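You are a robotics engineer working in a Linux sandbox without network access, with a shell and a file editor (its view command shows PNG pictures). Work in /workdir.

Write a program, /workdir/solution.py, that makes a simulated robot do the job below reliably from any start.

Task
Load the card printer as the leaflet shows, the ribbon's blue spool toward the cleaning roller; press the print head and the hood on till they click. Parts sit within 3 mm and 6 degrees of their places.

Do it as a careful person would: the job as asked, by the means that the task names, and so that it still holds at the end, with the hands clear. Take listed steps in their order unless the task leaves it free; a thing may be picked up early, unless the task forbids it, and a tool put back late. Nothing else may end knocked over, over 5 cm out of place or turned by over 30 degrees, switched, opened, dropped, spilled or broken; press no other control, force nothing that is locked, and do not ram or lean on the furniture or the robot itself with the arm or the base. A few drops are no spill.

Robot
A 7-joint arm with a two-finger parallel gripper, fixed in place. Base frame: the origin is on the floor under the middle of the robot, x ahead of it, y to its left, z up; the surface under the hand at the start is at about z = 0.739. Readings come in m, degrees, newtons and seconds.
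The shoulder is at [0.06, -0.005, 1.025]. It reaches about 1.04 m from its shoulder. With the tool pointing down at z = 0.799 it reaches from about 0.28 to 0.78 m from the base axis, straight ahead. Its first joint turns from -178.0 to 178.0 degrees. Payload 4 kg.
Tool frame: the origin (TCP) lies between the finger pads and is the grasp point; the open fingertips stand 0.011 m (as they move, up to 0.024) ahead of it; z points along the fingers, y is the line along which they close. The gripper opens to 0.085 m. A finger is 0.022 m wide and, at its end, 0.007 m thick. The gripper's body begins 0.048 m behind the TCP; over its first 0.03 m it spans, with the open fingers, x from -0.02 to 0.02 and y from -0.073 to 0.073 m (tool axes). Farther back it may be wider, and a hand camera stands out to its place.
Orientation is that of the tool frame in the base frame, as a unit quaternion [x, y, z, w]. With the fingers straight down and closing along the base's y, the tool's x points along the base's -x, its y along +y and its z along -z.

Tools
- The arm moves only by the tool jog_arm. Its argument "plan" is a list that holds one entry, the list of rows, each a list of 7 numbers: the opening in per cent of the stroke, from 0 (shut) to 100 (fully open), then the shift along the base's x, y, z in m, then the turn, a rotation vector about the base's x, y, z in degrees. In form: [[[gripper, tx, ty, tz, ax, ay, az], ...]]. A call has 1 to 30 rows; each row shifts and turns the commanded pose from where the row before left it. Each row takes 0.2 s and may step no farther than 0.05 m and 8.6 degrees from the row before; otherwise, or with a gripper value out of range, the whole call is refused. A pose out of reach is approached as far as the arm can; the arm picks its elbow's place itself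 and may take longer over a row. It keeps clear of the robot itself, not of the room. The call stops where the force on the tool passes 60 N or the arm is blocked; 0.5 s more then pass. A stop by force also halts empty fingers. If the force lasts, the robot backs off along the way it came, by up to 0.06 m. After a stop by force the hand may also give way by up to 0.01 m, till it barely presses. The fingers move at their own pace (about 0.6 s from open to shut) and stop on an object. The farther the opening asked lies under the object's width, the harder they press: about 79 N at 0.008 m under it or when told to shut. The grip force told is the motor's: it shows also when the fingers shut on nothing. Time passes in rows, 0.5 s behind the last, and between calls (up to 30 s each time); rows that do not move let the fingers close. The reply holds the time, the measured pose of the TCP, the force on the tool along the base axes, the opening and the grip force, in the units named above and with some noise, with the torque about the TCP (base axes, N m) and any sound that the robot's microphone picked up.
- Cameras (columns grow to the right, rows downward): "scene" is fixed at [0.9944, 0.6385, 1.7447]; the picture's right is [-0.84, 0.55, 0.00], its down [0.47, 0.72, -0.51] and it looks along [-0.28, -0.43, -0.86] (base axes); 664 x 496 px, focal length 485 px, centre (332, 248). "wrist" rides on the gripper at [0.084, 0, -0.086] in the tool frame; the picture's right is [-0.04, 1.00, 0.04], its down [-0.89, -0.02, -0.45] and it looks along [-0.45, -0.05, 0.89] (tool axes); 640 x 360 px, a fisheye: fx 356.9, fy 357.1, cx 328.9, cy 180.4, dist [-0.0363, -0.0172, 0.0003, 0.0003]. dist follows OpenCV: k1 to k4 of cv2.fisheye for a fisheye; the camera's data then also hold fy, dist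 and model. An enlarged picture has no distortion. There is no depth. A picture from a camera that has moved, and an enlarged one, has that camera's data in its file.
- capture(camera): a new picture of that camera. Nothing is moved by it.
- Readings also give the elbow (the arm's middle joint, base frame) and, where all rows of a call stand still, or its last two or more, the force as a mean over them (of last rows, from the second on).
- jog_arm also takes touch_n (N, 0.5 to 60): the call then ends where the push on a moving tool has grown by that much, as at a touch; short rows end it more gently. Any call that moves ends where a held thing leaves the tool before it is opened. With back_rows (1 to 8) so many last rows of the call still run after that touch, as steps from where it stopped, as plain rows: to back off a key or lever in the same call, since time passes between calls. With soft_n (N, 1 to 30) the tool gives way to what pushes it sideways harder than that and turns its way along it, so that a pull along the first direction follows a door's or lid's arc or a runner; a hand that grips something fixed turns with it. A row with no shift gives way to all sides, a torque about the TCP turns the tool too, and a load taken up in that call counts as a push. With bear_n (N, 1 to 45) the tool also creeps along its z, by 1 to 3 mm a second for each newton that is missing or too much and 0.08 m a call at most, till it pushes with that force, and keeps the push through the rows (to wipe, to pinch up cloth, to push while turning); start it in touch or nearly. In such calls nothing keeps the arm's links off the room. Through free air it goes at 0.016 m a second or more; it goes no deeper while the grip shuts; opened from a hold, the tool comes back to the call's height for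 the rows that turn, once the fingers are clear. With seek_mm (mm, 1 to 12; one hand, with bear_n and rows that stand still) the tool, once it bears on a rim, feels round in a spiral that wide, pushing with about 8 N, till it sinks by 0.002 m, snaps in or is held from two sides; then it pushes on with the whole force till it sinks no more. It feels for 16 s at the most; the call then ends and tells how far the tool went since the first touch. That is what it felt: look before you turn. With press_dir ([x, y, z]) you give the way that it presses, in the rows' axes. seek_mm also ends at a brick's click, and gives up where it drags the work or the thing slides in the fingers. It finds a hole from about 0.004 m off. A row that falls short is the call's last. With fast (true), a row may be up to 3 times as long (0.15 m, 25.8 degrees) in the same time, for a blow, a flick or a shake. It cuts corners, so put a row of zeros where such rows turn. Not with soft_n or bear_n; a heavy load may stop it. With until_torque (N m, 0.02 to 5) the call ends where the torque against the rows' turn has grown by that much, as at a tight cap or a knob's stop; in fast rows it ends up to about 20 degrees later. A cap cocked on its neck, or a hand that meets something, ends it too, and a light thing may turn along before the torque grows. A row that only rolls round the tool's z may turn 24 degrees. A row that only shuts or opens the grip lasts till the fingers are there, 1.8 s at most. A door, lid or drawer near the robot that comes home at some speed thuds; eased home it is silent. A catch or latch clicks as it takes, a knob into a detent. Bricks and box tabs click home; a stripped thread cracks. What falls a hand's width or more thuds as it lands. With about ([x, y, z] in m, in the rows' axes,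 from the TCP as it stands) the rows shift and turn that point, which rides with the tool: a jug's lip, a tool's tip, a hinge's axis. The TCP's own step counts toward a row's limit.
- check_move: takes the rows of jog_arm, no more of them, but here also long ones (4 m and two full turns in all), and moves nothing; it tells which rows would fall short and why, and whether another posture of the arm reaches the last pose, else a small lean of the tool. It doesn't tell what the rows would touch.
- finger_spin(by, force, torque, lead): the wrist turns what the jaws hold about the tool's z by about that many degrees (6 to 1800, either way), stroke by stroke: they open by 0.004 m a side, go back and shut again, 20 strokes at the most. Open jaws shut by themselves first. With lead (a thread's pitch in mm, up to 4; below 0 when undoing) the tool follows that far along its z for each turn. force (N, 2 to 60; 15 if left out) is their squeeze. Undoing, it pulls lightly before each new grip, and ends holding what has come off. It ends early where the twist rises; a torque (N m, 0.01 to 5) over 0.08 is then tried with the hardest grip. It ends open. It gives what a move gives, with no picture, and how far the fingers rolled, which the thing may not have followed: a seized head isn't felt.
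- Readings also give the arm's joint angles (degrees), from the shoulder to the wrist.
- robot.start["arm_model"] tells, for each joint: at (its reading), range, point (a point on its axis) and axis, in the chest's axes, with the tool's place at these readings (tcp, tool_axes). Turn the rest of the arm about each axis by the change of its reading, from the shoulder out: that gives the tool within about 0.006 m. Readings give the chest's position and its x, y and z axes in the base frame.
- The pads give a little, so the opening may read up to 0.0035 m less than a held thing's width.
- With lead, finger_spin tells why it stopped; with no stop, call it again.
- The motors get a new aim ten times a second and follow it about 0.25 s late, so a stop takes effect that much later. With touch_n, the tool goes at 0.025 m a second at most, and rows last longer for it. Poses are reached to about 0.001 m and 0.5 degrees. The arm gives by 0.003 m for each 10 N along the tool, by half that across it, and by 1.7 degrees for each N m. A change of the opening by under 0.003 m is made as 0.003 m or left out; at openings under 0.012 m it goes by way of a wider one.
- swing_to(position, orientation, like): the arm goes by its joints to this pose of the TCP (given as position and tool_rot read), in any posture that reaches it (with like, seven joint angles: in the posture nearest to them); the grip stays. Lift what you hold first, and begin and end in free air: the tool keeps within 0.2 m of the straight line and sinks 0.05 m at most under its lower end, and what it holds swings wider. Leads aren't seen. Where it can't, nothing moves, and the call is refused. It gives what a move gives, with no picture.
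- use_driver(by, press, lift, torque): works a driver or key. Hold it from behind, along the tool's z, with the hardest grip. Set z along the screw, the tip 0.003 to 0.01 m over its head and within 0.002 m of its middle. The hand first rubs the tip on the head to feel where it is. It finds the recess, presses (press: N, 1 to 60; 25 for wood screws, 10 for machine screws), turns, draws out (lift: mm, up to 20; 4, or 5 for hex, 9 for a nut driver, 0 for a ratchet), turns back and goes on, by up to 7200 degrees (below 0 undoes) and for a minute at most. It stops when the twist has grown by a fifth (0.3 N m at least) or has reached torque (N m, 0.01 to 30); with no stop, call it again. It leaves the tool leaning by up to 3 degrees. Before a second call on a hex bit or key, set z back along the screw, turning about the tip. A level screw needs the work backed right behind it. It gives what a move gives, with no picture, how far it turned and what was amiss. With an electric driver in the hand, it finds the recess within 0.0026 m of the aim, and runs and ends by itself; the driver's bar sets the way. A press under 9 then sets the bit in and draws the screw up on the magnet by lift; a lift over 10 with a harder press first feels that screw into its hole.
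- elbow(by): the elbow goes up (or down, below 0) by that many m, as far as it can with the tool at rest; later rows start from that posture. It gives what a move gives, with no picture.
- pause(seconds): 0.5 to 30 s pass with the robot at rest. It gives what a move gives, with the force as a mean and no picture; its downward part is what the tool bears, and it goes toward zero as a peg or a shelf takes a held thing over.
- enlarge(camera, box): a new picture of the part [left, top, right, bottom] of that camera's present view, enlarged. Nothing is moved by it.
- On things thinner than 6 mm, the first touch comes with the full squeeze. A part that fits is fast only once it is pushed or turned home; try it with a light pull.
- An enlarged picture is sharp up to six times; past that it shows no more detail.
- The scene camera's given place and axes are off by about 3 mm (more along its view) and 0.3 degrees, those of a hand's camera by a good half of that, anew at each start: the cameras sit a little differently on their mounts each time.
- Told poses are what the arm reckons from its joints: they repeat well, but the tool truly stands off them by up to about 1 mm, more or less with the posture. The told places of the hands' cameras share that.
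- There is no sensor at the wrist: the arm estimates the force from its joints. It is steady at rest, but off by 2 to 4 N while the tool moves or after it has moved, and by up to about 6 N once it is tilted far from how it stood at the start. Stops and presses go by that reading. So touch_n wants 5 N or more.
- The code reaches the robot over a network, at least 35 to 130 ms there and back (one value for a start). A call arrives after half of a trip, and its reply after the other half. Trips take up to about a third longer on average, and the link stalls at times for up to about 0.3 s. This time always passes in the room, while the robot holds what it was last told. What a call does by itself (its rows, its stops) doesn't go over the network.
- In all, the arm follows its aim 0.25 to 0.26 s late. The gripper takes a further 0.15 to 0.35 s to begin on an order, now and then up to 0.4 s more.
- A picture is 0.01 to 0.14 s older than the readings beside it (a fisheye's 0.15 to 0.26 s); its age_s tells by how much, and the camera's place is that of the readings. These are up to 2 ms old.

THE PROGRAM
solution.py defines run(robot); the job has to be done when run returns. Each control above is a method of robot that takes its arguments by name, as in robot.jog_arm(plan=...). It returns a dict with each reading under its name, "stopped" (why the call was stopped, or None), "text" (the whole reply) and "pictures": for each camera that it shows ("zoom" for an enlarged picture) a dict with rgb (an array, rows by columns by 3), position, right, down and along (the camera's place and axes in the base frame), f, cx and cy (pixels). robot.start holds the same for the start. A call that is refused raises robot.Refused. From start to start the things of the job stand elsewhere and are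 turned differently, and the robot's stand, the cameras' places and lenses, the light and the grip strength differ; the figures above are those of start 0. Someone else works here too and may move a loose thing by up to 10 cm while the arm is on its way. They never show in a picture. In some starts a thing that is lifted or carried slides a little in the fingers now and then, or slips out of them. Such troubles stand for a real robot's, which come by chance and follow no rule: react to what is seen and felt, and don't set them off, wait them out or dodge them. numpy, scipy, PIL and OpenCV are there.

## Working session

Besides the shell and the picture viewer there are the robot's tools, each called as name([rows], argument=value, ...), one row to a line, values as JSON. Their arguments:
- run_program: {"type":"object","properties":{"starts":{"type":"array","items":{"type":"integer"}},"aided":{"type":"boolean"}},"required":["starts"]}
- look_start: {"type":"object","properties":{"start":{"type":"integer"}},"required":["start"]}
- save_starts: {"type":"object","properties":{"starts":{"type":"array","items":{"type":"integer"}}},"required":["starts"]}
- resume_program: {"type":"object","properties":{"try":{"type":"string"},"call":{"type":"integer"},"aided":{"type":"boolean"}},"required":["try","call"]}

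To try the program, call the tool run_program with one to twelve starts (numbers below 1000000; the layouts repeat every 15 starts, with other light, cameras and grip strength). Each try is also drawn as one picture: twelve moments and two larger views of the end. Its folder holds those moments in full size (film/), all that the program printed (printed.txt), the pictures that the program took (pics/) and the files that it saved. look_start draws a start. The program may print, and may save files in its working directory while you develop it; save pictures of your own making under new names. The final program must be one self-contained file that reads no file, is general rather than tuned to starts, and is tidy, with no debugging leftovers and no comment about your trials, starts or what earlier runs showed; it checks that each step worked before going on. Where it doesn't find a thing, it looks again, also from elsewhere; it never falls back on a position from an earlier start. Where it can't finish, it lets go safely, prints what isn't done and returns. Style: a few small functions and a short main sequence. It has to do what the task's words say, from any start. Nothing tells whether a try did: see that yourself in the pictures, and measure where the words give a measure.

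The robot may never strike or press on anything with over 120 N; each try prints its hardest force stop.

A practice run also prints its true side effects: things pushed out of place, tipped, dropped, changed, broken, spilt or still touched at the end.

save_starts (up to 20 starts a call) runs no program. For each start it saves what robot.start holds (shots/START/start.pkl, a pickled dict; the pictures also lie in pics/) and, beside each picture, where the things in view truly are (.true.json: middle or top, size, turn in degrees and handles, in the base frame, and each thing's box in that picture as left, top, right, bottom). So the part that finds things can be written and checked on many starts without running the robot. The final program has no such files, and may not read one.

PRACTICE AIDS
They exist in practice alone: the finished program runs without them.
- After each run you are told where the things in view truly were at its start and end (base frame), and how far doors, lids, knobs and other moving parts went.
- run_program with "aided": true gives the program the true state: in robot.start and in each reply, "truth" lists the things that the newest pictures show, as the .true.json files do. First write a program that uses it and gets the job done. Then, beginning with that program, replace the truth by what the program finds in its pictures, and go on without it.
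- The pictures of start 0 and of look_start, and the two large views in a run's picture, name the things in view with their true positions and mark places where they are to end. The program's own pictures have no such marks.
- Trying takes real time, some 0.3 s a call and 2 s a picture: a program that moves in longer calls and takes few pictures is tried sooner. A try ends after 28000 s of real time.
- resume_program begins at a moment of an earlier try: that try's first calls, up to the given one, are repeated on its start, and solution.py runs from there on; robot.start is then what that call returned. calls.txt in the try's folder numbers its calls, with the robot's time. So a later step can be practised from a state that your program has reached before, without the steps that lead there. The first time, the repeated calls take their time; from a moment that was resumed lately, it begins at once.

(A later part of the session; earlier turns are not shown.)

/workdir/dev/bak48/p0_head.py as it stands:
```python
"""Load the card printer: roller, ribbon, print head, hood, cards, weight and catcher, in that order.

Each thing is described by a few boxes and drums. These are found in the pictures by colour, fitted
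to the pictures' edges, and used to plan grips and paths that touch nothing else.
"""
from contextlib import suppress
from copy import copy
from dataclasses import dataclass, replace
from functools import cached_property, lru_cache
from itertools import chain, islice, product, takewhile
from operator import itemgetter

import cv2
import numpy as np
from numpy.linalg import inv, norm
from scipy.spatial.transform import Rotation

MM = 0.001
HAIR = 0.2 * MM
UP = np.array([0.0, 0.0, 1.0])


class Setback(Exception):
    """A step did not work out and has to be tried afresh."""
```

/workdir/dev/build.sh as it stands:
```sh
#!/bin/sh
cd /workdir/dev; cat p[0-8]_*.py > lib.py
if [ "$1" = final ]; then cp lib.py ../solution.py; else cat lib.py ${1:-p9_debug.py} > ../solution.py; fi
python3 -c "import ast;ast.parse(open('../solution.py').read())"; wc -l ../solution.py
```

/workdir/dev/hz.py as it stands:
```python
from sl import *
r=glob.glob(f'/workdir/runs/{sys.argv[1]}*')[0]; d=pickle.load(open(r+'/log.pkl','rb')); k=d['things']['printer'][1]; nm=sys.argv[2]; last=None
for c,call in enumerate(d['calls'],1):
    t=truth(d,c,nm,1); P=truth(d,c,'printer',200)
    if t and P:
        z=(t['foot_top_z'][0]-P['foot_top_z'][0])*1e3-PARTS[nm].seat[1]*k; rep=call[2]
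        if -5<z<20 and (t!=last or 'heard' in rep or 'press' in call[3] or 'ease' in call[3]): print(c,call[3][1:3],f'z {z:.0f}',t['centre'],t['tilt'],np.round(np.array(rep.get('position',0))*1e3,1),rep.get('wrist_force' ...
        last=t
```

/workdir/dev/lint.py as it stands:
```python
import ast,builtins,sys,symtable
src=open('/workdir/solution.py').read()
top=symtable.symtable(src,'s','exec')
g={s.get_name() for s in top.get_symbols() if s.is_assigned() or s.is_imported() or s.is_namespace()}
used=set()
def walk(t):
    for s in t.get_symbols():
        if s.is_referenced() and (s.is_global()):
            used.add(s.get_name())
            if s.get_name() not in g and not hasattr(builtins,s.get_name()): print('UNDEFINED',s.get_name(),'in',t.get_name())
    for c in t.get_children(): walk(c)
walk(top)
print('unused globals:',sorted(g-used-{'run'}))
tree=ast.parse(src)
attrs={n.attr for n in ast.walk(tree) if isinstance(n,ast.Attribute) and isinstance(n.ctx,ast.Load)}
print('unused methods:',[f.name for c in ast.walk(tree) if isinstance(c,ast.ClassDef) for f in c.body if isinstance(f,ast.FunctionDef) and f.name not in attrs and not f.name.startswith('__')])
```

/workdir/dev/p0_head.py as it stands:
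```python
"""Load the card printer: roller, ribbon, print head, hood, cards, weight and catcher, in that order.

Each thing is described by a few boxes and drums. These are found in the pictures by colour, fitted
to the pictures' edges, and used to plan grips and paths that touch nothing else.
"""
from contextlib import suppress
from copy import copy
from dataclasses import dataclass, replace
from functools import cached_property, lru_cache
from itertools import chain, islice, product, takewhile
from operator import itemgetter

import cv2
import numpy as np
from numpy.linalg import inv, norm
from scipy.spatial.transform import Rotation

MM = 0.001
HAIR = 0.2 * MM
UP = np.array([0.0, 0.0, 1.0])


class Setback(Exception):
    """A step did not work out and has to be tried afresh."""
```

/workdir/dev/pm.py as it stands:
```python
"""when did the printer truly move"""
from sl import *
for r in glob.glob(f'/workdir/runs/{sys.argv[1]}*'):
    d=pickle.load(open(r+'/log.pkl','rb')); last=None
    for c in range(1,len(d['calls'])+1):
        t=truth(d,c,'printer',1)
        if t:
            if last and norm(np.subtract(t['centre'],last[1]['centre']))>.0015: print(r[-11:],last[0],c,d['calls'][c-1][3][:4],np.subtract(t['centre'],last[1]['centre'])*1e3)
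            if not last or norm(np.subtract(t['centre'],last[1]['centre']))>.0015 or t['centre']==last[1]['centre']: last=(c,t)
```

```bash
cd /workdir/dev; export OMP_NUM_THREADS=1; python3 pm.py 049_start124 | cut -c1-200; python3 tr.py 049_start124 258 292 | cut -c1-150; python3 hz.py 049_start124 'card weight' | cut -c1-120 | head -24
```

```text
49_start124 283 284 ['jog', 'feel_round', 'lower', 'insert'] [-4. -5.  0.]
49_start124 324 325 ['jog', 'feel_round', 'lower', 'insert'] [-3.  2.  0.]
258 swing_to<swing<travel  [616.0 -60.6 939.8] F[1.1 -0.7 -1.8] gap21.7/72 
259 swing_to<swing<travel  [616.1 -62.1 889.5] F[1.6 -0.9 -1.1] gap21.7/72 
260 settle<travel [0.0 0.0 0.0] g10 [616.0 -61.8 889.6] F[1.9 -0.7 -0.8] gap21.7/72 
   fit card weight [76, 77] 0.61 [-0.2 -0.4 1.1] [-0.1 -0.1 -0.2]
   fit card weight [76, 77] 0.64 [-1.1 -0.6 1.1] [-0.6 1.9 -0.2]
   fit card weight [76, 77] 0.62 [-0.8 -0.2 0.2] [-0.6 2.4 -0.2]
   fit printer [76, 77] 0.38 [-0.3 0.4 -0.0] [0.0 -0.0 -0.0]
   262 SIGHT in hand [ 0.28 -0.33 -1.27] [ 0.22 -0.05 -0.15] printer [-0.24 0.3 ] -0.00
263 glide<insert [-0.3 -0.7 -6.3] g10 [615.5 -62.3 883.3] F[0.8 -0.9 -1.4] gap21.3/72 
264 glide<insert [0.2 -0.2 -25.0] g10 [615.7 -62.6 860.4] F[0.5 -0.2 3.1] gap21.3/72 
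   fit card weight [78, 79] 0.47 [-0.2 -0.3 -2.3] [0.1 -0.0 -2.0]
   fit card weight [78, 79] 0.60 [-0.8 -0.0 -4.5] [1.3 1.4 -3.1]
   fit card weight [78, 79] 0.58 [-0.9 -0.3 -0.6] [1.0 2.0 -1.3]
   fit printer [78, 79] 0.39 [0.0 0.3 -0.0] [-0.0 -0.0 -0.0]
   266 SIGHT in hand [ 1.66 -0.06 4.01] [-1.19 0.38 3.77] printer [ 0.1 -0.09] -0.02
267 glide<line_up [-0.1 1.5 1.1] g10 [615.7 -61.2 859.4] F[1.5 -0.4 -2.3] gap21.3/71 
268 glide<lower [-0.1 0.1 -9.9] g10 [616.3 -61.8 857.1] F[-1.5 -2.2 9.4] gap21.3/71 
269 ease<goes_home [0.8 -0.7 6.7] g10 [616.3 -61.5 857.4] F[0.1 -0.4 2.3] gap21.3/72 
270 feel_round<lower [0.0 0.0 0.0] g10 [615.5 -61.4 856.2] F[-8.2 1.5 5.5] gap21.7/71 
271 swing_to<feel_round<lower  [615.5 -61.4 856.2] F[0.0 0.1 -1.7] gap21.7/72 
272 glide<press [-0.3 0.1 -3.0] g10 [615.5 -61.4 856.2] F[-0.8 -0.1 1.7] gap21.7/72 
273 glide<press [-0.5 0.1 -1.9] g10 [615.5 -61.4 856.2] F[-1.9 -0.1 5.5] gap21.7/72 
274 glide<press [-0.7 0.1 -1.5] g10 [615.5 -61.4 856.2] F[-0.2 0.2 7.5] gap21.7/72 
275 ease<goes_home [1.4 -0.4 5.7] g10 [615.5 -61.4 856.2] F[0.0 -0.3 -0.5] gap21.7/72 
276 glide<insert [0.1 0.3 6.3] g10 [615.4 -60.9 861.7] F[0.5 -0.8 -2.0] gap21.7/72 
   fit card weight [80, 81] 0.63 [-0.2 -0.4 -5.4] [0.1 -0.0 -2.5]
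   fit card weight [80, 81] 0.65 [-0.5 0.7 -1.3] [0.9 -1.6 0.3]
   fit card weight [80, 81] 0.64 [-0.8 0.0 -0.5] [1.0 0.8 -0.3]
   fit printer [80, 81] 0.35 [-0.2 -0.0 -0.0] [0.0 -0.0 -0.5]
   278 SIGHT in hand [-0.42 0.23 2.45] [ 1.41 -0.27 -1.19] printer [-0.1 -0.19] -0.50
279 glide<line_up [-1.1 -1.8 2.2] g10 [614.2 -62.5 864.1] F[0.8 0.2 -1.1] gap21.7/72 
280 glide<lower [0.1 -0.2 -12.2] g10 [615.0 -63.0 856.2] F[-1.0 -0.5 6.2] gap21.3/72 
281 glide<press [-0.3 -0.1 -1.5] g10 [615.1 -62.9 856.0] F[-1.5 -0.5 8.1] gap21.3/72 
282 glide<press [-0.4 -0.1 -1.5] g10 [615.0 -62.9 856.0] F[-0.9 0.3 9.6] gap21.3/72 
283 ease<goes_home [1.0 0.3 6.8] g10 [614.9 -62.6 856.4] F[0.6 -0.1 1.4] gap21.3/72 
284 feel_round<lower [0.0 0.0 0.0] g10 [608.2 -68.7 855.8] F[1.6 0.1 8.2] gap21.3/72 
285 swing_to<feel_round<lower  [608.3 -68.6 855.8] F[1.2 -1.4 1.5] gap21.3/72 
286 ease<goes_home [0.1 0.1 0.0] g10 [608.3 -68.6 855.8] F[0.6 -1.4 1.3] gap21.3/72 
287 ease<let_go [0.0 0.0 0.0] g10 [608.3 -68.6 855.8] F[0.7 -1.3 1.2] gap21.3/72 
288 settle<set_jaws [0.0 0.0 0.0] g29 [608.3 -68.6 855.8] F[0.6 -1.3 1.2] gap29.6/0 
289 glide<let_go [-10.0 -5.8 58.9] g29 [598.3 -74.9 915.1] F[0.9 -0.1 -0.7] gap29.6/0 
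   fit printer [82, 83] 0.46 [-3.9 -5.1 0.0] [-0.0 0.0 -0.7]
   fit card weight [82, 83] 0.67 [-0.7 -1.2 0.8] [-2.7 0.7 -1.9]
292 swing_to<swing<travel  [730.8 -201.1 943.3] F[-0.2 -0.3 0.3] gap29.6/0 
231 ['swing', 'travel'] z 3 [0.671, 0.34, 0.834] 0 [675.1 339.5 853.9] [0.7, -0.4, -1.5] 
264 ['glide', 'insert'] z 3 [0.613, -0.064, 0.835] 1 [615.7 -62.6 860.4] [0.5, -0.2, 3.1] 
267 ['glide', 'line_up'] z 1 [0.614, -0.063, 0.834] 2 [615.7 -61.2 859.4] [1.5, -0.4, -2.3] 
268 ['glide', 'lower'] z -0 [0.614, -0.063, 0.832] 1 [616.3 -61.8 857.1] [-1.5, -2.2, 9.4] 
269 ['ease', 'goes_home'] z -0 [0.614, -0.063, 0.832] 1 [616.3 -61.5 857.4] [0.1, -0.4, 2.3] 
270 ['feel_round', 'lower'] z -0 [0.613, -0.063, 0.831] 0 [615.5 -61.4 856.2] [-8.2, 1.5, 5.5] 
272 ['glide', 'press'] z -0 [0.613, -0.063, 0.831] 0 [615.5 -61.4 856.2] [-0.8, -0.1, 1.7] 
273 ['glide', 'press'] z -0 [0.613, -0.063, 0.831] 0 [615.5 -61.4 856.2] [-1.9, -0.1, 5.5] 
274 ['glide', 'press'] z -0 [0.613, -0.063, 0.831] 0 [615.5 -61.4 856.2] [-0.2, 0.2, 7.5] 
275 ['ease', 'goes_home'] z -0 [0.613, -0.063, 0.831] 0 [615.5 -61.4 856.2] [0.0, -0.3, -0.5] 
276 ['glide', 'insert'] z 5 [0.614, -0.063, 0.837] 1 [615.4 -60.9 861.7] [0.5, -0.8, -2.0] 
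279 ['glide', 'line_up'] z 7 [0.612, -0.064, 0.839] 1 [614.2 -62.5 864.1] [0.8, 0.2, -1.1] 
280 ['glide', 'lower'] z -0 [0.613, -0.065, 0.831] 0 [615.  -63.  856.2] [-1.0, -0.5, 6.2] 
281 ['glide', 'press'] z -0 [0.613, -0.065, 0.831] 0 [615.1 -62.9 856. ] [-1.5, -0.5, 8.1] 
282 ['glide', 'press'] z -0 [0.613, -0.065, 0.831] 0 [615.  -62.9 856. ] [-0.9, 0.3, 9.6] 
283 ['ease', 'goes_home'] z -0 [0.613, -0.064, 0.832] 1 [614.9 -62.6 856.4] [0.6, -0.1, 1.4] 
284 ['feel_round', 'lower'] z -0 [0.606, -0.07, 0.831] 0 [608.2 -68.7 855.8] [1.6, 0.1, 8.2] 
286 ['ease', 'goes_home'] z -0 [0.606, -0.07, 0.831] 0 [608.3 -68.6 855.8] [0.6, -1.4, 1.3] 
287 ['ease', 'let_go'] z -0 [0.606, -0.07, 0.831] 0 [608.3 -68.6 855.8] [0.7, -1.3, 1.2] 
322 ['glide', 'press'] z -0 [0.606, -0.07, 0.831] 0 [624.7 233.5 791.7] [1.1, -2.1, 8.1] 
323 ['glide', 'press'] z -0 [0.606, -0.07, 0.831] 0 [624.7 233.5 791.7] [0.4, -2.0, 10.7] 
324 ['ease', 'goes_home'] z -0 [0.606, -0.07, 0.831] 0 [624.8 233.5 791.7] [0.6, -0.9, 0.9] 
325 ['feel_round', 'lower'] z -0 [0.602, -0.067, 0.831] 0 [623.8 235.6 790.7] [-4.7, -2.0, 8.5] 
327 ['ease', 'goes_home'] z -0 [0.602, -0.067, 0.831] 0 [623.8 235.6 790.7] [0.2, -0.1, 0.8] 
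```

run_program(starts=[126,127,128,129,130,131], aided=true)

```text
start 126: the program ran to its end; ended at 637 s after 322 calls; force stops 0; side effects: none; picture: runs/050_start126/film.png
truly, at the start (base frame, m): cleaning roller middle [0.616, 0.243, 0.774], turned -76.0 degrees; ribbon cassette middle [0.82, -0.364, 0.782], turned -134.0 degrees; blank card stack middle [0.783, 0.13, 0.768], turned -51.0 degrees; card weight middle [0.779, -0.099, 0.763], turned -1.0 degrees; card catcher middle [0.641, -0.368, 0.767], turned 8.0 degrees; print head middle [0.492, 0.167, 0.758], turned -33.0 degrees; printer hood middle [0.467, -0.454, 0.778], turned -169.0 degrees
truly, at the end (base frame, m): blank card stack middle [0.559, 0.055, 0.815], turned -70.0 degrees; card weight middle [0.558, 0.053, 0.849], turned 110.0 degrees; card catcher middle [0.663, -0.238, 0.783], turned -70.0 degrees; printer hood middle [0.609, -0.088, 0.869], turned -70.0 degrees; card printer middle [0.61, -0.09, 0.797], turned -70.0 degrees
The printer is loaded.
AUDIT roller 0,1,1/0,0 ssette 0,-1,1/0,0  stack 0,2,0/0,0 weight 1,0,0/0,0 atcher 1,-1,0/0,0 t head 0,0,1/0,0 hood 0,0,1/0,0 leaflet 6/-4 leant [] seeks [276] maxF 30

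start 127: the program ran to its end; ended at 602 s after 289 calls; force stops 0; side effects: none; picture: runs/050_start127/film.png
truly, at the start (base frame, m): cleaning roller middle [0.534, -0.291, 0.758], turned 7.0 degrees; ribbon cassette middle [0.717, 0.551, 0.766], turned -142.0 degrees; blank card stack middle [0.478, -0.023, 0.752], turned 117.0 degrees; card weight middle [0.719, -0.099, 0.747], turned -13.0 degrees; card catcher middle [0.54, 0.451, 0.751], turned 72.0 degrees; print head middle [0.467, -0.281, 0.742], turned -160.0 degrees; printer hood middle [0.363, 0.461, 0.762], turned -41.0 degrees; card printer leaflet middle [0.297, -0.004, 0.86], turned 87.0 degrees; card printer middle [0.592, 0.171, 0.781], turned 121.0 degrees; print head rest middle [0.514, -0.136, 0.742], turned 86.0 degrees
truly, at the end (base frame, m): blank card stack middle [0.67, 0.042, 0.799], turned 121.0 degrees; card weight middle [0.67, 0.043, 0.832], turned -59.0 degrees; card catcher middle [0.513, 0.303, 0.767], turned 121.0 degrees; printer hood middle [0.593, 0.17, 0.851], turned -59.0 degrees; card printer middle [0.592, 0.171, 0.781], turned 121.0 degrees
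The printer is loaded.
AUDIT roller 0,0,0/0,0 ssette 0,-1,0/0,0  stack 0,0,0/0,0 weight 0,-1,0/0,0 atcher 0,0,0/0,0 t head 0,-1,0/0,0 hood 1,0,0/0,0 leaflet 3/-4 leant [] seeks [] maxF 36

start 128: the program ran to its end; ended at 646 s after 320 calls; force stops 0; side effects: none; picture: runs/050_start128/film.png
truly, at the start (base frame, m): cleaning roller middle [0.622, 0.288, 0.768], turned 75.0 degrees; ribbon cassette middle [0.768, -0.356, 0.776], turned 146.0 degrees; blank card stack middle [0.489, 0.174, 0.763], turned 104.0 degrees; card weight middle [0.762, 0.029, 0.758], turned 84.0 degrees; card catcher middle [0.492, -0.273, 0.762], turned -11.0 degrees; print head middle [0.742, 0.232, 0.753], turned -156.0 degrees; printer hood middle [0.53, -0.453, 0.772], turned -99.0 degrees; card printer middle [0.622, -0.054, 0.789], turned -72.0 degrees
truly, at the end (base frame, m): blank card stack middle [0.579, 0.077, 0.805], turned -72.0 degrees; card weight middle [0.58, 0.077, 0.836], turned 108.0 degrees; card catcher middle [0.666, -0.189, 0.776], turned -72.0 degrees; printer hood middle [0.622, -0.053, 0.854], turned -72.0 degrees; card printer middle [0.622, -0.054, 0.789], turned -72.0 degrees
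card stack: it no longer lies where it was seen
The printer is loaded.
AUDIT roller 1,0,0/0,0 ssette 0,1,0/0,0  stack 1,0,0/0,0 weight 2,1,0/0,0 atcher 0,0,0/0,0 t head 1,1,0/0,0 hood 1,0,0/0,0 leaflet 5/-7 leant [] seeks [] maxF 40

start 129: the program ran to its end; ended at 732 s after 368 calls; force stops 0; side effects: none; picture: runs/050_start129/film.png
truly, at the start (base frame, m): cleaning roller middle [0.663, 0.292, 0.768], turned 86.0 degrees; ribbon cassette middle [0.89, -0.319, 0.776], turned 112.0 degrees; blank card stack middle [0.476, -0.302, 0.763], turned -28.0 degrees; card weight middle [0.574, 0.355, 0.758], turned -156.0 degrees; card catcher middle [0.657, 0.112, 0.762], turned -156.0 degrees; print head middle [0.442, 0.053, 0.753], turned 178.0 degrees; printer hood middle [0.455, -0.568, 0.772], turned 46.0 degrees; print head rest middle [0.715, 0.222, 0.753], turned -65.0 degrees
truly, at the end (base frame, m): blank card stack middle [0.636, -0.03, 0.806], turned 91.0 degrees; card weight middle [0.636, -0.03, 0.838], turned 91.0 degrees; card catcher middle [0.639, -0.318, 0.777], turned 90.0 degrees; printer hood middle [0.637, -0.17, 0.856], turned 91.0 degrees; card printer middle [0.637, -0.172, 0.79], turned -89.0 degrees
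print head: it did not come up with the hand
The printer is loaded.
AUDIT roller 1,1,0/0,0 ssette 0,1,0/0,0  stack 1,1,0/0,0 weight 1,1,0/0,0 atcher 1,-1,1/-1,0 t head 0,0,0/-1,0 hood 0,0,0/0,0 leaflet 30/-48 leant [] seeks [358] maxF 27

start 130: the program ran to its end; ended at 862 s after 385 calls; force stops 0; side effects: none; picture: runs/050_start130/film.png
truly, at the start (base frame, m): cleaning roller middle [0.516, 0.036, 0.76], turned -121.0 degrees; ribbon cassette middle [0.72, 0.75, 0.769], turned 80.0 degrees; blank card stack middle [0.643, -0.138, 0.754], turned 144.0 degrees; card weight middle [0.708, 0.594, 0.749], turned -132.0 degrees; card catcher middle [0.507, 0.236, 0.753], turned 60.0 degrees; print head middle [0.417, -0.12, 0.744], turned 10.0 degrees; printer hood middle [0.419, 0.532, 0.764], turned -109.0 degrees; card printer leaflet middle [0.346, 0.174, 0.862], turned 86.0 degrees; card printer middle [0.699, 0.267, 0.783], turned 64.0 degrees; print head rest middle [0.523, -0.077, 0.744], turned 92.0 degrees
truly, at the end (base frame, m): card weight middle [0.629, 0.131, 0.835], turned -116.0 degrees; card catcher middle [0.761, 0.408, 0.77], turned 64.0 degrees; printer hood middle [0.694, 0.266, 0.855], turned -116.0 degrees; card printer middle [0.694, 0.268, 0.783], turned 64.0 degrees; card printer leaflet middle [0.346, 0.174, 0.862], turned 86.0 degrees
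The printer is loaded.
AUDIT roller 0,-1,1/1,0 ssette 0,-1,1/0,0  stack 0,-2,0/0,0 weight 1,-2,0/0,0 atcher -1,1,1/0,0 t head 0,-1,0/0,0 hood 0,-1,1/0,0 leaflet 5/-8 leant [] seeks [] maxF 35

start 131: the program ran to its end; ended at 741 s after 357 calls; force stops 0; side effects: none; picture: runs/050_start131/film.png
truly, at the start (base frame, m): cleaning roller middle [0.771, -0.027, 0.753], turned 82.0 degrees; ribbon cassette middle [0.673, 0.763, 0.761], turned -35.0 degrees; blank card stack middle [0.76, 0.034, 0.748], turned 6.0 degrees; card weight middle [0.549, 0.604, 0.743], turned -132.0 degrees; card catcher middle [0.489, 0.13, 0.747], turned 111.0 degrees; print head middle [0.601, -0.137, 0.739], turned -1.0 degrees; printer hood middle [0.384, 0.549, 0.757], turned -151.0 degrees; card printer leaflet middle [0.312, 0.181, 0.873], turned 93.0 degrees
truly, at the end (base frame, m): blank card stack middle [0.625, 0.222, 0.791], turned -91.0 degrees; card weight middle [0.625, 0.223, 0.822], turned 88.0 degrees; card catcher middle [0.631, 0.506, 0.762], turned 89.0 degrees; printer hood middle [0.627, 0.361, 0.84], turned 89.0 degrees; card printer middle [0.627, 0.363, 0.775], turned 89.0 degrees
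The printer is loaded.
AUDIT roller -1,1,0/0,0 ssette -1,-1,-1/0,0  stack -1,0,-1/0,0 weight 0,0,0/-1,0 atcher 0,-2,0/0,0 t head 0,0,0/0,0 hood 0,0,0/0,0 leaflet 4/1 leant [] seeks [] maxF 27
```

```bash
cd /workdir/dev; export OMP_NUM_THREADS=1; python3 pm.py 050_start129 | cut -c1-160; python3 pm.py 050_start130 | cut -c1-160; cat pm.py
```

```text
50_start129 357 358 ['jog', 'feel_round', 'lower', 'insert'] [-3.  3.  0.]
50_start130 269 272 ['jog', 'ease', 'goes_home', 'lower'] [-3.  0.  0.]
50_start130 272 274 ['jog', 'settle', 'set_jaws', 'let_go'] [-2.  1.  0.]
"""when did the printer truly move"""
from sl import *
for r in glob.glob(f'/workdir/runs/{sys.argv[1]}*'):
    d=pickle.load(open(r+'/log.pkl','rb')); last=None
    for c in range(1,len(d['calls'])+1):
        t=truth(d,c,'printer',1)
        if t:
            if last and norm(np.subtract(t['centre'],last[1]['centre']))>.0015: print(r[-11:],last[0],c,d['calls'][c-1][3][:4],np.subtract(t['centre'],last[1]['centre'])*1e3)
            if not last or norm(np.subtract(t['centre'],last[1]['centre']))>.0015 or t['centre']==last[1]['centre']: last=(c,t)
```

```bash
cd /workdir/dev; export OMP_NUM_THREADS=1; python3 tr.py 050_start130 262 275 | cut -c1-130; python3 tr.py 050_start129 350 361 | cut -c1-130; python3 hz.py 050_start129 'card catcher' | tail -9 | cut -c1-90
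```

```text
   fit hood [70, 71] 0.63 [0.0 -0.0 1.1] [-0.3 -0.0 -0.1]
   fit hood [70, 71] 0.61 [-0.1 0.0 0.8] [0.1 -0.1 -0.1]
   fit hood [70, 71] 0.61 [0.1 0.0 0.1] [-0.1 -0.1 -0.0]
   fit printer [70, 71] 0.46 [-0.1 -0.1 0.0] [-0.0 -0.0 0.0]
   262 SIGHT in hand [ 0.07 -0.15 -0.23] [-0.16 0.03 0.12] printer [-0.2 -0.19] 0.01
263 glide<line_up [0.2 -0.3 -1.3] g48 [694.1 265.6 889.7] F[0.3 1.6 -0.2] gap61.2/77 
264 glide<lower [0.2 -0.3 -14.6] g48 [694.5 265.4 881.0] F[-0.7 2.2 6.7] gap61.2/77 
265 glide<press [-0.1 0.1 -3.0] g48 [694.6 265.7 880.9] F[-2.8 1.1 10.7] gap61.2/76 
266 glide<press [-0.5 -0.1 -3.0] g48 [694.6 265.8 880.8] F[-2.7 1.2 13.8] gap61.2/77 
267 glide<press [-0.5 -0.0 -3.0] g48 [694.3 265.9 879.8] F[-8.1 -1.9 18.2] gap61.2/77  heard: snap
268 glide<press [-0.6 -0.2 -2.4] g48 [694.2 265.9 879.7] F[-2.8 1.3 12.0] gap61.2/77 
269 glide<press [-0.7 -0.2 -2.4] g48 [694.2 265.9 879.6] F[-11.8 -7.0 22.1] gap61.2/77 
270 glide<press [-0.7 -0.4 -1.7] g48 [693.9 265.8 879.4] F[8.9 10.4 18.6] gap61.2/77 
271 glide<press [-0.1 0.0 -1.5] g48 [693.4 265.7 879.5] F[1.4 4.1 34.8] gap61.2/77 
272 ease<goes_home [2.1 2.1 17.2] g48 [691.9 265.9 879.5] F[-5.4 -4.0 -0.6] gap61.2/77 
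273 ease<let_go [-1.5 0.2 0.0] g48 [690.9 266.2 879.4] F[3.6 3.3 -0.5] gap61.2/76 
274 settle<set_jaws [0.0 0.0 0.0] g69 [690.2 266.6 879.5] F[0.6 -1.0 1.3] gap69.1/0 
275 glide<let_go [-8.9 4.4 59.2] g69 [682.9 271.0 934.5] F[-0.5 1.6 -0.9] gap69.1/0 
   fit card catcher [102, 103] 0.60 [-0.0 0.2 -5.3] [0.3 -0.0 0.1]
   fit card catcher [102, 103] 0.62 [-0.2 0.1 -0.4] [-0.9 0.1 0.1]
   fit card catcher [102, 103] 0.62 [-0.1 0.0 -0.9] [-0.5 0.1 0.2]
   fit printer [102, 103] 0.22 [-0.0 0.3 0.0] [-0.0 0.0 -0.0]
   351 SIGHT in hand [-0.06 0. -0.18] [0. 0.19 0.15] printer [-0.03 0.15] -0.02
352 glide<line_up [0.3 0.2 -0.6] g53 [630.5 -321.2 812.4] F[-0.1 1.9 -0.8] gap57.1/31 
353 glide<lower [0.3 0.2 -17.1] g53 [631.3 -322.4 799.9] F[0.3 3.0 4.3] gap57.1/31 
354 glide<press [0.0 0.1 -1.5] g53 [631.5 -322.4 799.9] F[0.3 0.3 6.5] gap57.1/31 
355 glide<press [-0.0 -0.0 -1.5] g53 [631.5 -322.3 799.8] F[-1.6 1.3 9.2] gap57.1/31 
356 glide<press [-0.1 0.0 -1.5] g53 [631.4 -322.5 799.8] F[-1.1 4.6 8.7] gap57.1/31 
357 ease<goes_home [0.3 -1.8 7.7] g53 [631.0 -322.5 799.7] F[0.0 3.4 1.5] gap57.1/31 
358 feel_round<lower [0.0 0.0 0.0] g53 [638.8 -319.8 799.4] F[3.4 5.2 4.4] gap57.1/32 
359 swing_to<feel_round<lower  [638.8 -319.8 799.4] F[0.9 1.4 -0.4] gap57.1/32 
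360 ease<goes_home [0.0 0.0 0.0] g53 [638.8 -319.8 799.4] F[0.3 1.6 -0.4] gap57.1/32 
361 ease<let_go [0.0 0.0 0.0] g53 [638.8 -319.8 799.4] F[0.4 1.3 -0.8] gap57.1/31 
349 ['glide', 'insert'] z 13 [0.631, -0.32, 0.79] 1 [ 630.5 -321.2  812.4] [0.0, 2.0, -0.9
353 ['glide', 'lower'] z 1 [0.632, -0.32, 0.777] 0 [ 631.3 -322.4  799.9] [0.3, 3.0, 4.3] 
354 ['glide', 'press'] z 1 [0.632, -0.321, 0.777] 0 [ 631.5 -322.4  799.9] [0.3, 0.3, 6.5]
355 ['glide', 'press'] z 1 [0.632, -0.321, 0.777] 0 [ 631.5 -322.3  799.8] [-1.6, 1.3, 9.2
356 ['glide', 'press'] z 1 [0.632, -0.321, 0.777] 0 [ 631.4 -322.5  799.8] [-1.1, 4.6, 8.7
357 ['ease', 'goes_home'] z 1 [0.631, -0.321, 0.777] 0 [ 631.  -322.5  799.7] [0.0, 3.4, 1
358 ['feel_round', 'lower'] z 1 [0.639, -0.318, 0.777] 0 [ 638.8 -319.8  799.4] [3.4, 5.2,
360 ['ease', 'goes_home'] z 1 [0.639, -0.318, 0.777] 0 [ 638.8 -319.8  799.4] [0.3, 1.6, -
361 ['ease', 'let_go'] z 1 [0.639, -0.318, 0.777] 0 [ 638.8 -319.8  799.4] [0.4, 1.3, -0.8
```

```bash
cd /workdir/dev; ./build.sh final; python3 lint.py; grep -n -i -E "start [0-9]|trial|debug|truth|pickle|open\(|TODO" ../solution.py; grep -n "#" ../solution.py | cut -c1-150; md5sum ../solution.py; mkdir -p bak51; cp p[0-9]_* ../solution.py bak51/
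```

```text
1591 ../solution.py
unused globals: []
unused methods: []
27:# ---------------------------------------------------------------- geometry
245:# ---------------------------------------------------------------- the things, in mm at nominal size
248:DELICATE = (PINK, CYAN, PALE)   # the ribbon and the roller's tacky face
295:    middle: tuple           # x and y of an upright piece that the jaws can close on
296:    halves: tuple           # its half sizes along x and y
297:    floors: tuple           # heights that the fingertips may reach down to
298:    closings: range         # directions (degrees from x) along which the jaws may close
299:    squeeze: float = 12     # how far under its width the jaws are sent
305:    seat: tuple             # x and z of its foot in the printer
306:    depth: float            # how far it sinks from the first contact to its seat
308:    turns: tuple = (0, 180)  # ways round in which it may be seated
309:    leans: tuple = (0,)     # angles about its x from which it settles into its seat by itself
310:    latch: float = 0        # how far above its seat a latch holds it, till it is pressed and clicks
327:# The ways in which the loose things may lie about.
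334:# Points over a finger's pad, from the middle of its tip.
367:# ---------------------------------------------------------------- seeing
369:# Mean and spread of each paint's lightness, red less green and blue less green, relative to the table.
379:# Likeness that ends a search, that will do if a search yields no better, and that will do where a thing is expected.
382:# Leeway of a fit: shifts (m), turns (degrees) and growth.
674:# ---------------------------------------------------------------- the arm
677:GIVE = 0.7 * MM                     # of the arm, for each newton
678:LINK_ROOM = (0.059, 0.057, 0.052)   # kept free round the axes of the upper arm, the forearm and the wrist
832:# ---------------------------------------------------------------- the bench: what stands where, and ways round it
1098:# ---------------------------------------------------------------- choosing grips
1102:EASY, DETOUR = 130, 70  # the cost of a plan that needs no second thought, and that of setting a part down on the way
1103:MAKESHIFT = 150         # the cost of not using a handle
1104:REPEAT = 8              # the cost of a pose of the hand that has been tried for this part before
1105:WIDE, NARROW = 22, 8    # how much wider than a handle the jaws open to take it and to leave it, in mm
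1110:    tool: np.ndarray    # the tool's pose in the part's frame
1113:    skew: float         # by how much the closing jaws may turn the part
1314:# ---------------------------------------------------------------- the steps
1316:HEADINGS = (0, 0, 0, 60, -60, 120, -120) * 2    # one for each go at a part: the side from which the camera looks
5d7043dbd3a65ac33d95431f678e1425  ../solution.py
```

run_program(starts=[134,135,136,137,138,139])

```text
start 134: the program ran to its end; ended at 633 s after 317 calls; force stops 0; side effects: none; picture: runs/051_start134/film.png
truly, at the start (base frame, m): cleaning roller middle [0.397, -0.237, 0.76], turned 110.0 degrees; ribbon cassette middle [0.489, 0.585, 0.768], turned -17.0 degrees; blank card stack middle [0.777, -0.052, 0.754], turned -105.0 degrees; card weight middle [0.619, -0.289, 0.749], turned 79.0 degrees; card catcher middle [0.59, 0.472, 0.753], turned -150.0 degrees; print head middle [0.477, -0.018, 0.744], turned -10.0 degrees; printer hood middle [0.371, 0.426, 0.764], turned -173.0 degrees; card printer leaflet middle [0.321, 0.011, 0.859], turned 96.0 degrees; card printer middle [0.652, 0.203, 0.783], turned 150.0 degrees
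truly, at the end (base frame, m): blank card stack middle [0.784, 0.128, 0.801], turned 150.0 degrees; card weight middle [0.784, 0.128, 0.834], turned 150.0 degrees; card catcher middle [0.518, 0.28, 0.769], turned -30.0 degrees; printer hood middle [0.654, 0.202, 0.854], turned 150.0 degrees; card printer middle [0.652, 0.203, 0.783], turned 150.0 degrees
The printer is loaded.

start 135: the program ran to its end; ended at 597 s after 303 calls; force stops 0; side effects: none; picture: runs/051_start135/film.png
truly, at the start (base frame, m): cleaning roller middle [0.701, -0.131, 0.765], turned -118.0 degrees; ribbon cassette middle [0.704, 0.598, 0.773], turned -156.0 degrees; blank card stack middle [0.513, -0.125, 0.759], turned 173.0 degrees; card weight middle [0.822, 0.33, 0.754], turned -168.0 degrees; card catcher middle [0.695, -0.294, 0.758], turned 100.0 degrees; print head middle [0.51, 0.018, 0.749], turned -29.0 degrees; printer hood middle [0.469, 0.399, 0.769], turned -129.0 degrees; card printer leaflet middle [0.343, 0.055, 0.863], turned 88.0 degrees
truly, at the end (base frame, m): card weight middle [0.724, 0.003, 0.839], turned 107.0 degrees; card catcher middle [0.631, 0.295, 0.774], turned 108.0 degrees; printer hood middle [0.678, 0.146, 0.858], turned -72.0 degrees; card printer middle [0.678, 0.148, 0.788], turned 108.0 degrees; card printer leaflet middle [0.343, 0.055, 0.863], turned 88.0 degrees
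The printer is loaded.

start 136: the program ran to its end; ended at 769 s after 381 calls; force stops 0; side effects: none; picture: runs/051_start136/film.png
truly, at the start (base frame, m): cleaning roller middle [0.763, -0.152, 0.766], turned -63.0 degrees; ribbon cassette middle [0.587, 0.497, 0.773], turned -48.0 degrees; blank card stack middle [0.605, -0.142, 0.76], turned 16.0 degrees; card weight middle [0.544, 0.103, 0.755], turned 154.0 degrees; card catcher middle [0.831, 0.33, 0.759], turned 108.0 degrees; print head middle [0.66, -0.357, 0.751], turned 28.0 degrees; printer hood middle [0.5, 0.287, 0.77], turned -113.0 degrees; card printer leaflet middle [0.366, -0.049, 0.866], turned 91.0 degrees
truly, at the end (base frame, m): blank card stack middle [0.719, 0.009, 0.803], turned 96.0 degrees; card weight middle [0.718, 0.009, 0.834], turned 96.0 degrees; card catcher middle [0.69, 0.291, 0.774], turned 96.0 degrees; printer hood middle [0.705, 0.147, 0.852], turned -84.0 degrees; card printer middle [0.705, 0.149, 0.787], turned 96.0 degrees
The printer is loaded.

start 137: the program ran to its end; ended at 572 s after 307 calls; force stops 0; side effects: none; picture: runs/051_start137/film.png
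truly, at the start (base frame, m): cleaning roller middle [0.591, -0.458, 0.767], turned -25.0 degrees; ribbon cassette middle [0.659, 0.427, 0.775], turned 147.0 degrees; blank card stack middle [0.464, -0.003, 0.76], turned -97.0 degrees; card weight middle [0.837, 0.21, 0.755], turned 98.0 degrees; card catcher middle [0.661, -0.315, 0.759], turned 102.0 degrees; print head middle [0.478, -0.23, 0.75], turned 138.0 degrees; printer hood middle [0.466, 0.188, 0.771], turned 84.0 degrees; card printer leaflet middle [0.31, -0.138, 0.875], turned 87.0 degrees
truly, at the end (base frame, m): blank card stack middle [0.699, -0.138, 0.808], turned -76.0 degrees; card weight middle [0.699, -0.137, 0.842], turned 103.0 degrees; card catcher middle [0.626, 0.164, 0.776], turned 104.0 degrees; printer hood middle [0.663, 0.01, 0.861], turned 104.0 degrees; card printer middle [0.663, 0.012, 0.79], turned 104.0 degrees
hood: it no longer lies where it was seen
The printer is loaded.

start 138: the program ran to its end; ended at 680 s after 335 calls; force stops 0; side effects: none; picture: runs/051_start138/film.png
truly, at the start (base frame, m): cleaning roller middle [0.698, -0.286, 0.77], turned 78.0 degrees; ribbon cassette middle [0.762, 0.323, 0.778], turned 7.0 degrees; blank card stack middle [0.473, 0.026, 0.764], turned 113.0 degrees; card weight middle [0.626, -0.387, 0.759], turned 178.0 degrees; card catcher middle [0.639, 0.369, 0.763], turned 95.0 degrees; print head middle [0.519, -0.29, 0.754], turned 38.0 degrees; printer hood middle [0.384, 0.267, 0.774], turned -58.0 degrees; card printer leaflet middle [0.301, -0.127, 0.885], turned 88.0 degrees; card printer middle [0.634, -0.032, 0.792], turned 100.0 degrees; print head rest middle [0.498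, -0.367, 0.754], turned 86.0 degrees
truly, at the end (base frame, m): blank card stack middle [0.662, -0.18, 0.81], turned 101.0 degrees; card weight middle [0.662, -0.181, 0.843], turned -79.0 degrees; card catcher middle [0.606, 0.12, 0.779], turned 101.0 degrees; printer hood middle [0.634, -0.034, 0.863], turned -79.0 degrees; card printer middle [0.634, -0.032, 0.792], turned 100.0 degrees
card stack: the arm was stopped on its way: the held thing left the tool; the commanded pose is now the measured one
card stack: the arm was stopped on its way: the held thing left the tool; the commanded pose is now the measured one
The printer is loaded.

start 139: the program ran to its end; ended at 601 s after 299 calls; force stops 0; side effects: none; picture: runs/051_start139/film.png
truly, at the start (base frame, m): cleaning roller middle [0.646, -0.183, 0.759], turned 130.0 degrees; ribbon cassette middle [0.567, 0.397, 0.767], turned -109.0 degrees; blank card stack middle [0.48, -0.114, 0.753], turned -102.0 degrees; card weight middle [0.705, 0.356, 0.748], turned -45.0 degrees; card catcher middle [0.766, -0.201, 0.752], turned 13.0 degrees; print head middle [0.594, -0.372, 0.743], turned -13.0 degrees; printer hood middle [0.394, 0.3, 0.763], turned -74.0 degrees; card printer leaflet middle [0.314, -0.037, 0.871], turned 88.0 degrees; card printer middle [0.62, 0.084, 0.781], turned 88.0 degrees
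truly, at the end (base frame, m): blank card stack middle [0.614, -0.064, 0.798], turned -92.0 degrees; card weight middle [0.614, -0.065, 0.831], turned -92.0 degrees; card catcher middle [0.626, 0.236, 0.768], turned 88.0 degrees; printer hood middle [0.62, 0.082, 0.85], turned -92.0 degrees; card printer middle [0.62, 0.084, 0.781], turned 88.0 degrees
The printer is loaded.
```

```bash
cd /workdir/dev; python3 hid.py 051_start134:.652,.203,.783,150 051_start135:.678,.148,.788,108 051_start136:.705,.149,.787,96 051_start137:.663,.012,.79,104 051_start138:.634,-.031,.792,101 051_start139:.62,.084,.781,88
```

```text
(no output)
```

View /tmp/a.png

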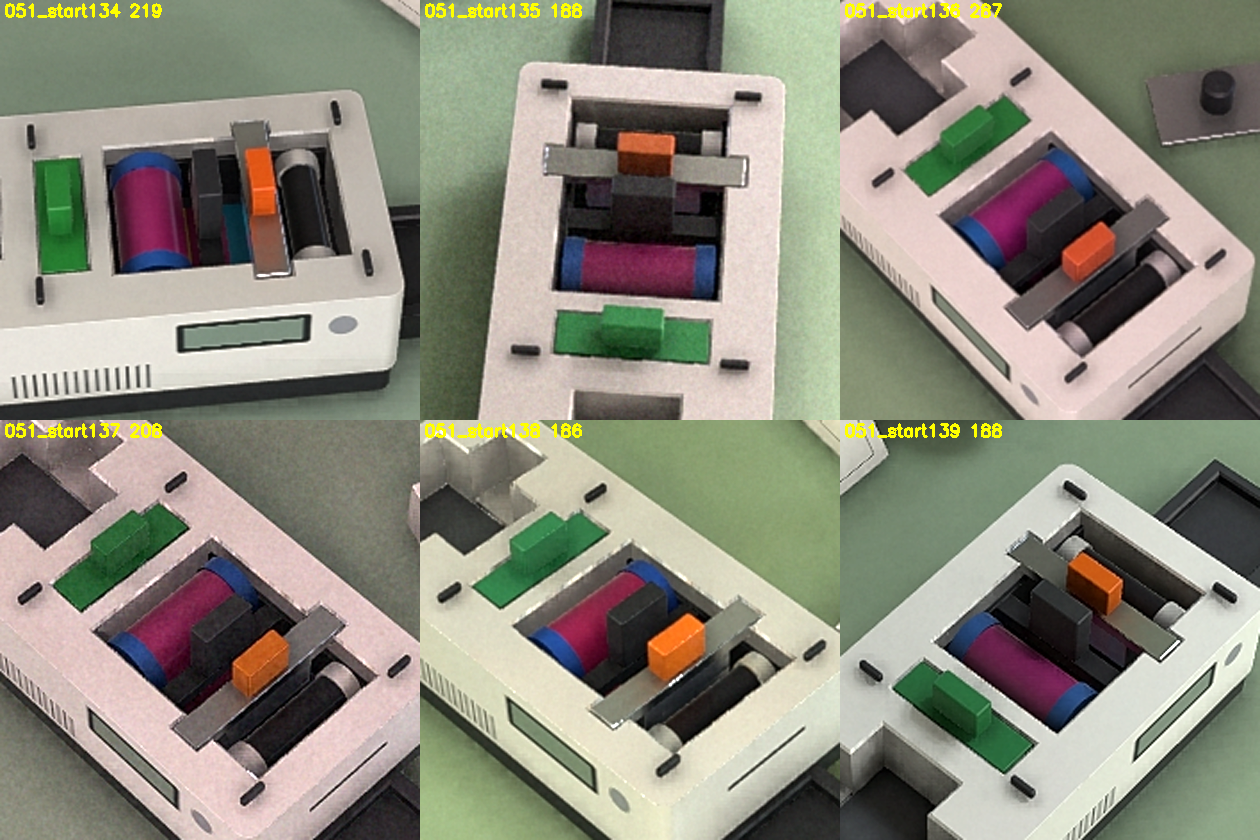

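run_program(starts=[140,141,142,143,144])

```text
start 140: the program ran to its end; ended at 783 s after 376 calls; force stops 0; side effects: none; picture: runs/052_start140/film.png
truly, at the start (base frame, m): cleaning roller middle [0.763, -0.07, 0.759], turned 40.0 degrees; ribbon cassette middle [0.422, 0.406, 0.767], turned -94.0 degrees; blank card stack middle [0.601, -0.111, 0.754], turned 138.0 degrees; card weight middle [0.472, 0.199, 0.749], turned 99.0 degrees; card catcher middle [0.555, 0.444, 0.753], turned -176.0 degrees; print head middle [0.462, -0.028, 0.744], turned 29.0 degrees; printer hood middle [0.466, 0.611, 0.763], turned -23.0 degrees; card printer leaflet middle [0.307, 0.05, 0.877], turned 88.0 degrees
truly, at the end (base frame, m): blank card stack middle [0.595, 0.027, 0.798], turned -122.0 degrees; card weight middle [0.595, 0.028, 0.829], turned 59.0 degrees; card catcher middle [0.746, 0.273, 0.768], turned -122.0 degrees; printer hood middle [0.668, 0.148, 0.847], turned 58.0 degrees; card printer middle [0.669, 0.149, 0.781], turned 58.0 degrees
ribbon cassette: it no longer lies where it was seen
card weight: it did not come up with the hand
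The printer is loaded.

start 141: the program ran to its end; ended at 617 s after 311 calls; force stops 0; side effects: none; picture: runs/052_start141/film.png
truly, at the start (base frame, m): cleaning roller middle [0.616, 0.243, 0.774], turned -76.0 degrees; ribbon cassette middle [0.82, -0.364, 0.782], turned -134.0 degrees; blank card stack middle [0.783, 0.13, 0.768], turned -51.0 degrees; card weight middle [0.779, -0.099, 0.763], turned -1.0 degrees; card catcher middle [0.641, -0.368, 0.767], turned 8.0 degrees; print head middle [0.492, 0.166, 0.758], turned -33.0 degrees; printer hood middle [0.467, -0.454, 0.778], turned -169.0 degrees; card printer middle [0.61, -0.09, 0.797], turned -70.0 degrees; print head rest middle [0.775, 0.296, 0.758], turned 104.0 degrees
truly, at the end (base frame, m): blank card stack middle [0.559, 0.055, 0.815], turned -70.0 degrees; card weight middle [0.558, 0.054, 0.849], turned 110.0 degrees; card catcher middle [0.664, -0.237, 0.783], turned 110.0 degrees; printer hood middle [0.609, -0.088, 0.869], turned -70.0 degrees; card printer middle [0.61, -0.09, 0.797], turned -70.0 degrees
The printer is loaded.

start 142: the program ran to its end; ended at 621 s after 306 calls; force stops 0; side effects: none; picture: runs/052_start142/film.png
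truly, at the start (base frame, m): cleaning roller middle [0.534, -0.291, 0.758], turned 7.0 degrees; ribbon cassette middle [0.717, 0.551, 0.766], turned -142.0 degrees; blank card stack middle [0.478, -0.023, 0.752], turned 117.0 degrees; card weight middle [0.719, -0.099, 0.747], turned -13.0 degrees; card catcher middle [0.54, 0.451, 0.751], turned 72.0 degrees; print head middle [0.467, -0.281, 0.742], turned -160.0 degrees; printer hood middle [0.363, 0.461, 0.762], turned -41.0 degrees; card printer leaflet middle [0.297, -0.004, 0.86], turned 87.0 degrees
truly, at the end (base frame, m): blank card stack middle [0.67, 0.042, 0.799], turned 121.0 degrees; card weight middle [0.67, 0.043, 0.832], turned -59.0 degrees; card catcher middle [0.514, 0.304, 0.767], turned 121.0 degrees; printer hood middle [0.593, 0.17, 0.851], turned -59.0 degrees; card printer middle [0.592, 0.171, 0.781], turned 121.0 degrees
print head: it no longer lies where it was seen
The printer is loaded.

start 143: the program ran to its end; ended at 588 s after 310 calls; force stops 0; side effects: none; picture: runs/052_start143/film.png
truly, at the start (base frame, m): cleaning roller middle [0.622, 0.288, 0.768], turned 75.0 degrees; ribbon cassette middle [0.768, -0.356, 0.776], turned 146.0 degrees; blank card stack middle [0.489, 0.174, 0.763], turned 104.0 degrees; card weight middle [0.762, 0.029, 0.758], turned 84.0 degrees; card catcher middle [0.492, -0.273, 0.762], turned -11.0 degrees; print head middle [0.742, 0.232, 0.753], turned -156.0 degrees; printer hood middle [0.53, -0.453, 0.772], turned -99.0 degrees; card printer middle [0.622, -0.054, 0.789], turned -72.0 degrees
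truly, at the end (base frame, m): blank card stack middle [0.579, 0.078, 0.805], turned 108.0 degrees; card weight middle [0.579, 0.077, 0.836], turned 109.0 degrees; card catcher middle [0.666, -0.189, 0.776], turned -72.0 degrees; printer hood middle [0.622, -0.053, 0.854], turned -72.0 degrees; card printer middle [0.622, -0.054, 0.789], turned -72.0 degrees
The printer is loaded.

start 144: the program ran to its end; ended at 733 s after 351 calls; force stops 0; side effects: none; picture: runs/052_start144/film.png
truly, at the start (base frame, m): cleaning roller middle [0.663, 0.292, 0.768], turned 86.0 degrees; ribbon cassette middle [0.89, -0.319, 0.776], turned 112.0 degrees; blank card stack middle [0.476, -0.302, 0.763], turned -28.0 degrees; card weight middle [0.574, 0.355, 0.758], turned -156.0 degrees; card catcher middle [0.657, 0.112, 0.762], turned -156.0 degrees; print head middle [0.442, 0.053, 0.753], turned 178.0 degrees; printer hood middle [0.455, -0.568, 0.772], turned 46.0 degrees
truly, at the end (base frame, m): blank card stack middle [0.649, -0.033, 0.806], turned 87.0 degrees; card weight middle [0.649, -0.033, 0.838], turned 87.0 degrees; card catcher middle [0.631, -0.32, 0.777], turned -94.0 degrees; printer hood middle [0.64, -0.173, 0.856], turned 87.0 degrees; card printer middle [0.64, -0.175, 0.79], turned -93.0 degrees
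print head: it no longer lies where it was seen
The printer is loaded.
```

run_program(starts=[145,146,147,148])

```text
start 145: the program ran to its end; ended at 793 s after 378 calls; force stops 0; side effects: none; picture: runs/053_start145/film.png
truly, at the start (base frame, m): cleaning roller middle [0.516, 0.036, 0.76], turned -122.0 degrees; ribbon cassette middle [0.72, 0.749, 0.769], turned 80.0 degrees; blank card stack middle [0.643, -0.138, 0.754], turned 144.0 degrees; card weight middle [0.708, 0.594, 0.749], turned -132.0 degrees; card catcher middle [0.507, 0.236, 0.753], turned 60.0 degrees; print head middle [0.417, -0.12, 0.744], turned 10.0 degrees; printer hood middle [0.42, 0.532, 0.764], turned -109.0 degrees; card printer leaflet middle [0.346, 0.174, 0.862], turned 86.0 degrees; print head rest middle [0.523, -0.077, 0.744], turned 92.0 degrees
truly, at the end (base frame, m): card weight middle [0.633, 0.129, 0.835], turned -115.0 degrees; card catcher middle [0.766, 0.407, 0.77], turned 64.0 degrees; printer hood middle [0.698, 0.265, 0.855], turned -116.0 degrees; card printer middle [0.699, 0.267, 0.783], turned 64.0 degrees; card printer leaflet middle [0.346, 0.174, 0.862], turned 86.0 degrees
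The printer is loaded.

start 146: the program ran to its end; ended at 758 s after 357 calls; force stops 0; side effects: none; picture: runs/053_start146/film.png
truly, at the start (base frame, m): cleaning roller middle [0.771, -0.027, 0.753], turned 82.0 degrees; ribbon cassette middle [0.673, 0.763, 0.761], turned -35.0 degrees; blank card stack middle [0.76, 0.034, 0.748], turned 6.0 degrees; card weight middle [0.549, 0.604, 0.743], turned -132.0 degrees; card catcher middle [0.489, 0.13, 0.747], turned 111.0 degrees; print head middle [0.601, -0.137, 0.739], turned -1.0 degrees; printer hood middle [0.384, 0.549, 0.757], turned -151.0 degrees; card printer leaflet middle [0.312, 0.181, 0.873], turned 93.0 degrees; card printer middle [0.627, 0.363, 0.775], turned 89.0 degrees; print head rest middle [0.511, 0.01, 0.753], turned 74.0 degrees
truly, at the end (base frame, m): blank card stack middle [0.624, 0.223, 0.791], turned -91.0 degrees; card weight middle [0.624, 0.222, 0.822], turned 88.0 degrees; card catcher middle [0.631, 0.505, 0.762], turned 89.0 degrees; printer hood middle [0.627, 0.361, 0.84], turned 89.0 degrees; card printer middle [0.627, 0.363, 0.775], turned 89.0 degrees
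print head: the arm was stopped on its way: the held thing left the tool; the commanded pose is now the measured one
The printer is loaded.

start 147: the program ran to its end; ended at 549 s after 294 calls; force stops 0; side effects: none; picture: runs/053_start147/film.png
truly, at the start (base frame, m): cleaning roller middle [0.464, 0.076, 0.772], turned -83.0 degrees; ribbon cassette middle [0.791, -0.339, 0.78], turned -74.0 degrees; blank card stack middle [0.636, -0.388, 0.767], turned -18.0 degrees; card weight middle [0.457, 0.293, 0.762], turned 5.0 degrees; card catcher middle [0.68, 0.162, 0.766], turned 34.0 degrees; print head middle [0.735, 0.366, 0.758], turned 13.0 degrees; printer hood middle [0.476, -0.522, 0.776], turned 180.0 degrees; card printer middle [0.61, -0.126, 0.793], turned -95.0 degrees
truly, at the end (base frame, m): blank card stack middle [0.622, 0.013, 0.81], turned 85.0 degrees; card weight middle [0.622, 0.013, 0.84], turned -95.0 degrees; card catcher middle [0.598, -0.268, 0.781], turned 86.0 degrees; printer hood middle [0.61, -0.124, 0.858], turned -95.0 degrees; card printer middle [0.61, -0.126, 0.793], turned -95.0 degrees
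The printer is loaded.

start 148: the program ran to its end; ended at 914 s after 460 calls; force stops 0; side effects: none; picture: runs/053_start148/film.png
truly, at the start (base frame, m): cleaning roller middle [0.676, -0.247, 0.764], turned -1.0 degrees; ribbon cassette middle [0.45, 0.402, 0.771], turned -172.0 degrees; blank card stack middle [0.566, 0.504, 0.758], turned -69.0 degrees; card weight middle [0.778, -0.116, 0.753], turned 103.0 degrees; card catcher middle [0.546, -0.196, 0.757], turned 179.0 degrees; print head middle [0.659, -0.418, 0.749], turned 80.0 degrees; printer hood middle [0.356, 0.257, 0.768], turned -171.0 degrees; card printer middle [0.642, 0.075, 0.785], turned 68.0 degrees
truly, at the end (base frame, m): blank card stack middle [0.591, -0.055, 0.801], turned -112.0 degrees; card weight middle [0.591, -0.055, 0.832], turned 69.0 degrees; card catcher middle [0.696, 0.208, 0.772], turned -112.0 degrees; printer hood middle [0.642, 0.073, 0.85], turned 68.0 degrees; card printer middle [0.642, 0.075, 0.785], turned 68.0 degrees
print head: the arm was stopped on its way: the held thing left the tool; the commanded pose is now the measured one
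print head: it did not come up with the hand
card stack: it no longer lies where it was seen
The printer is loaded.
```

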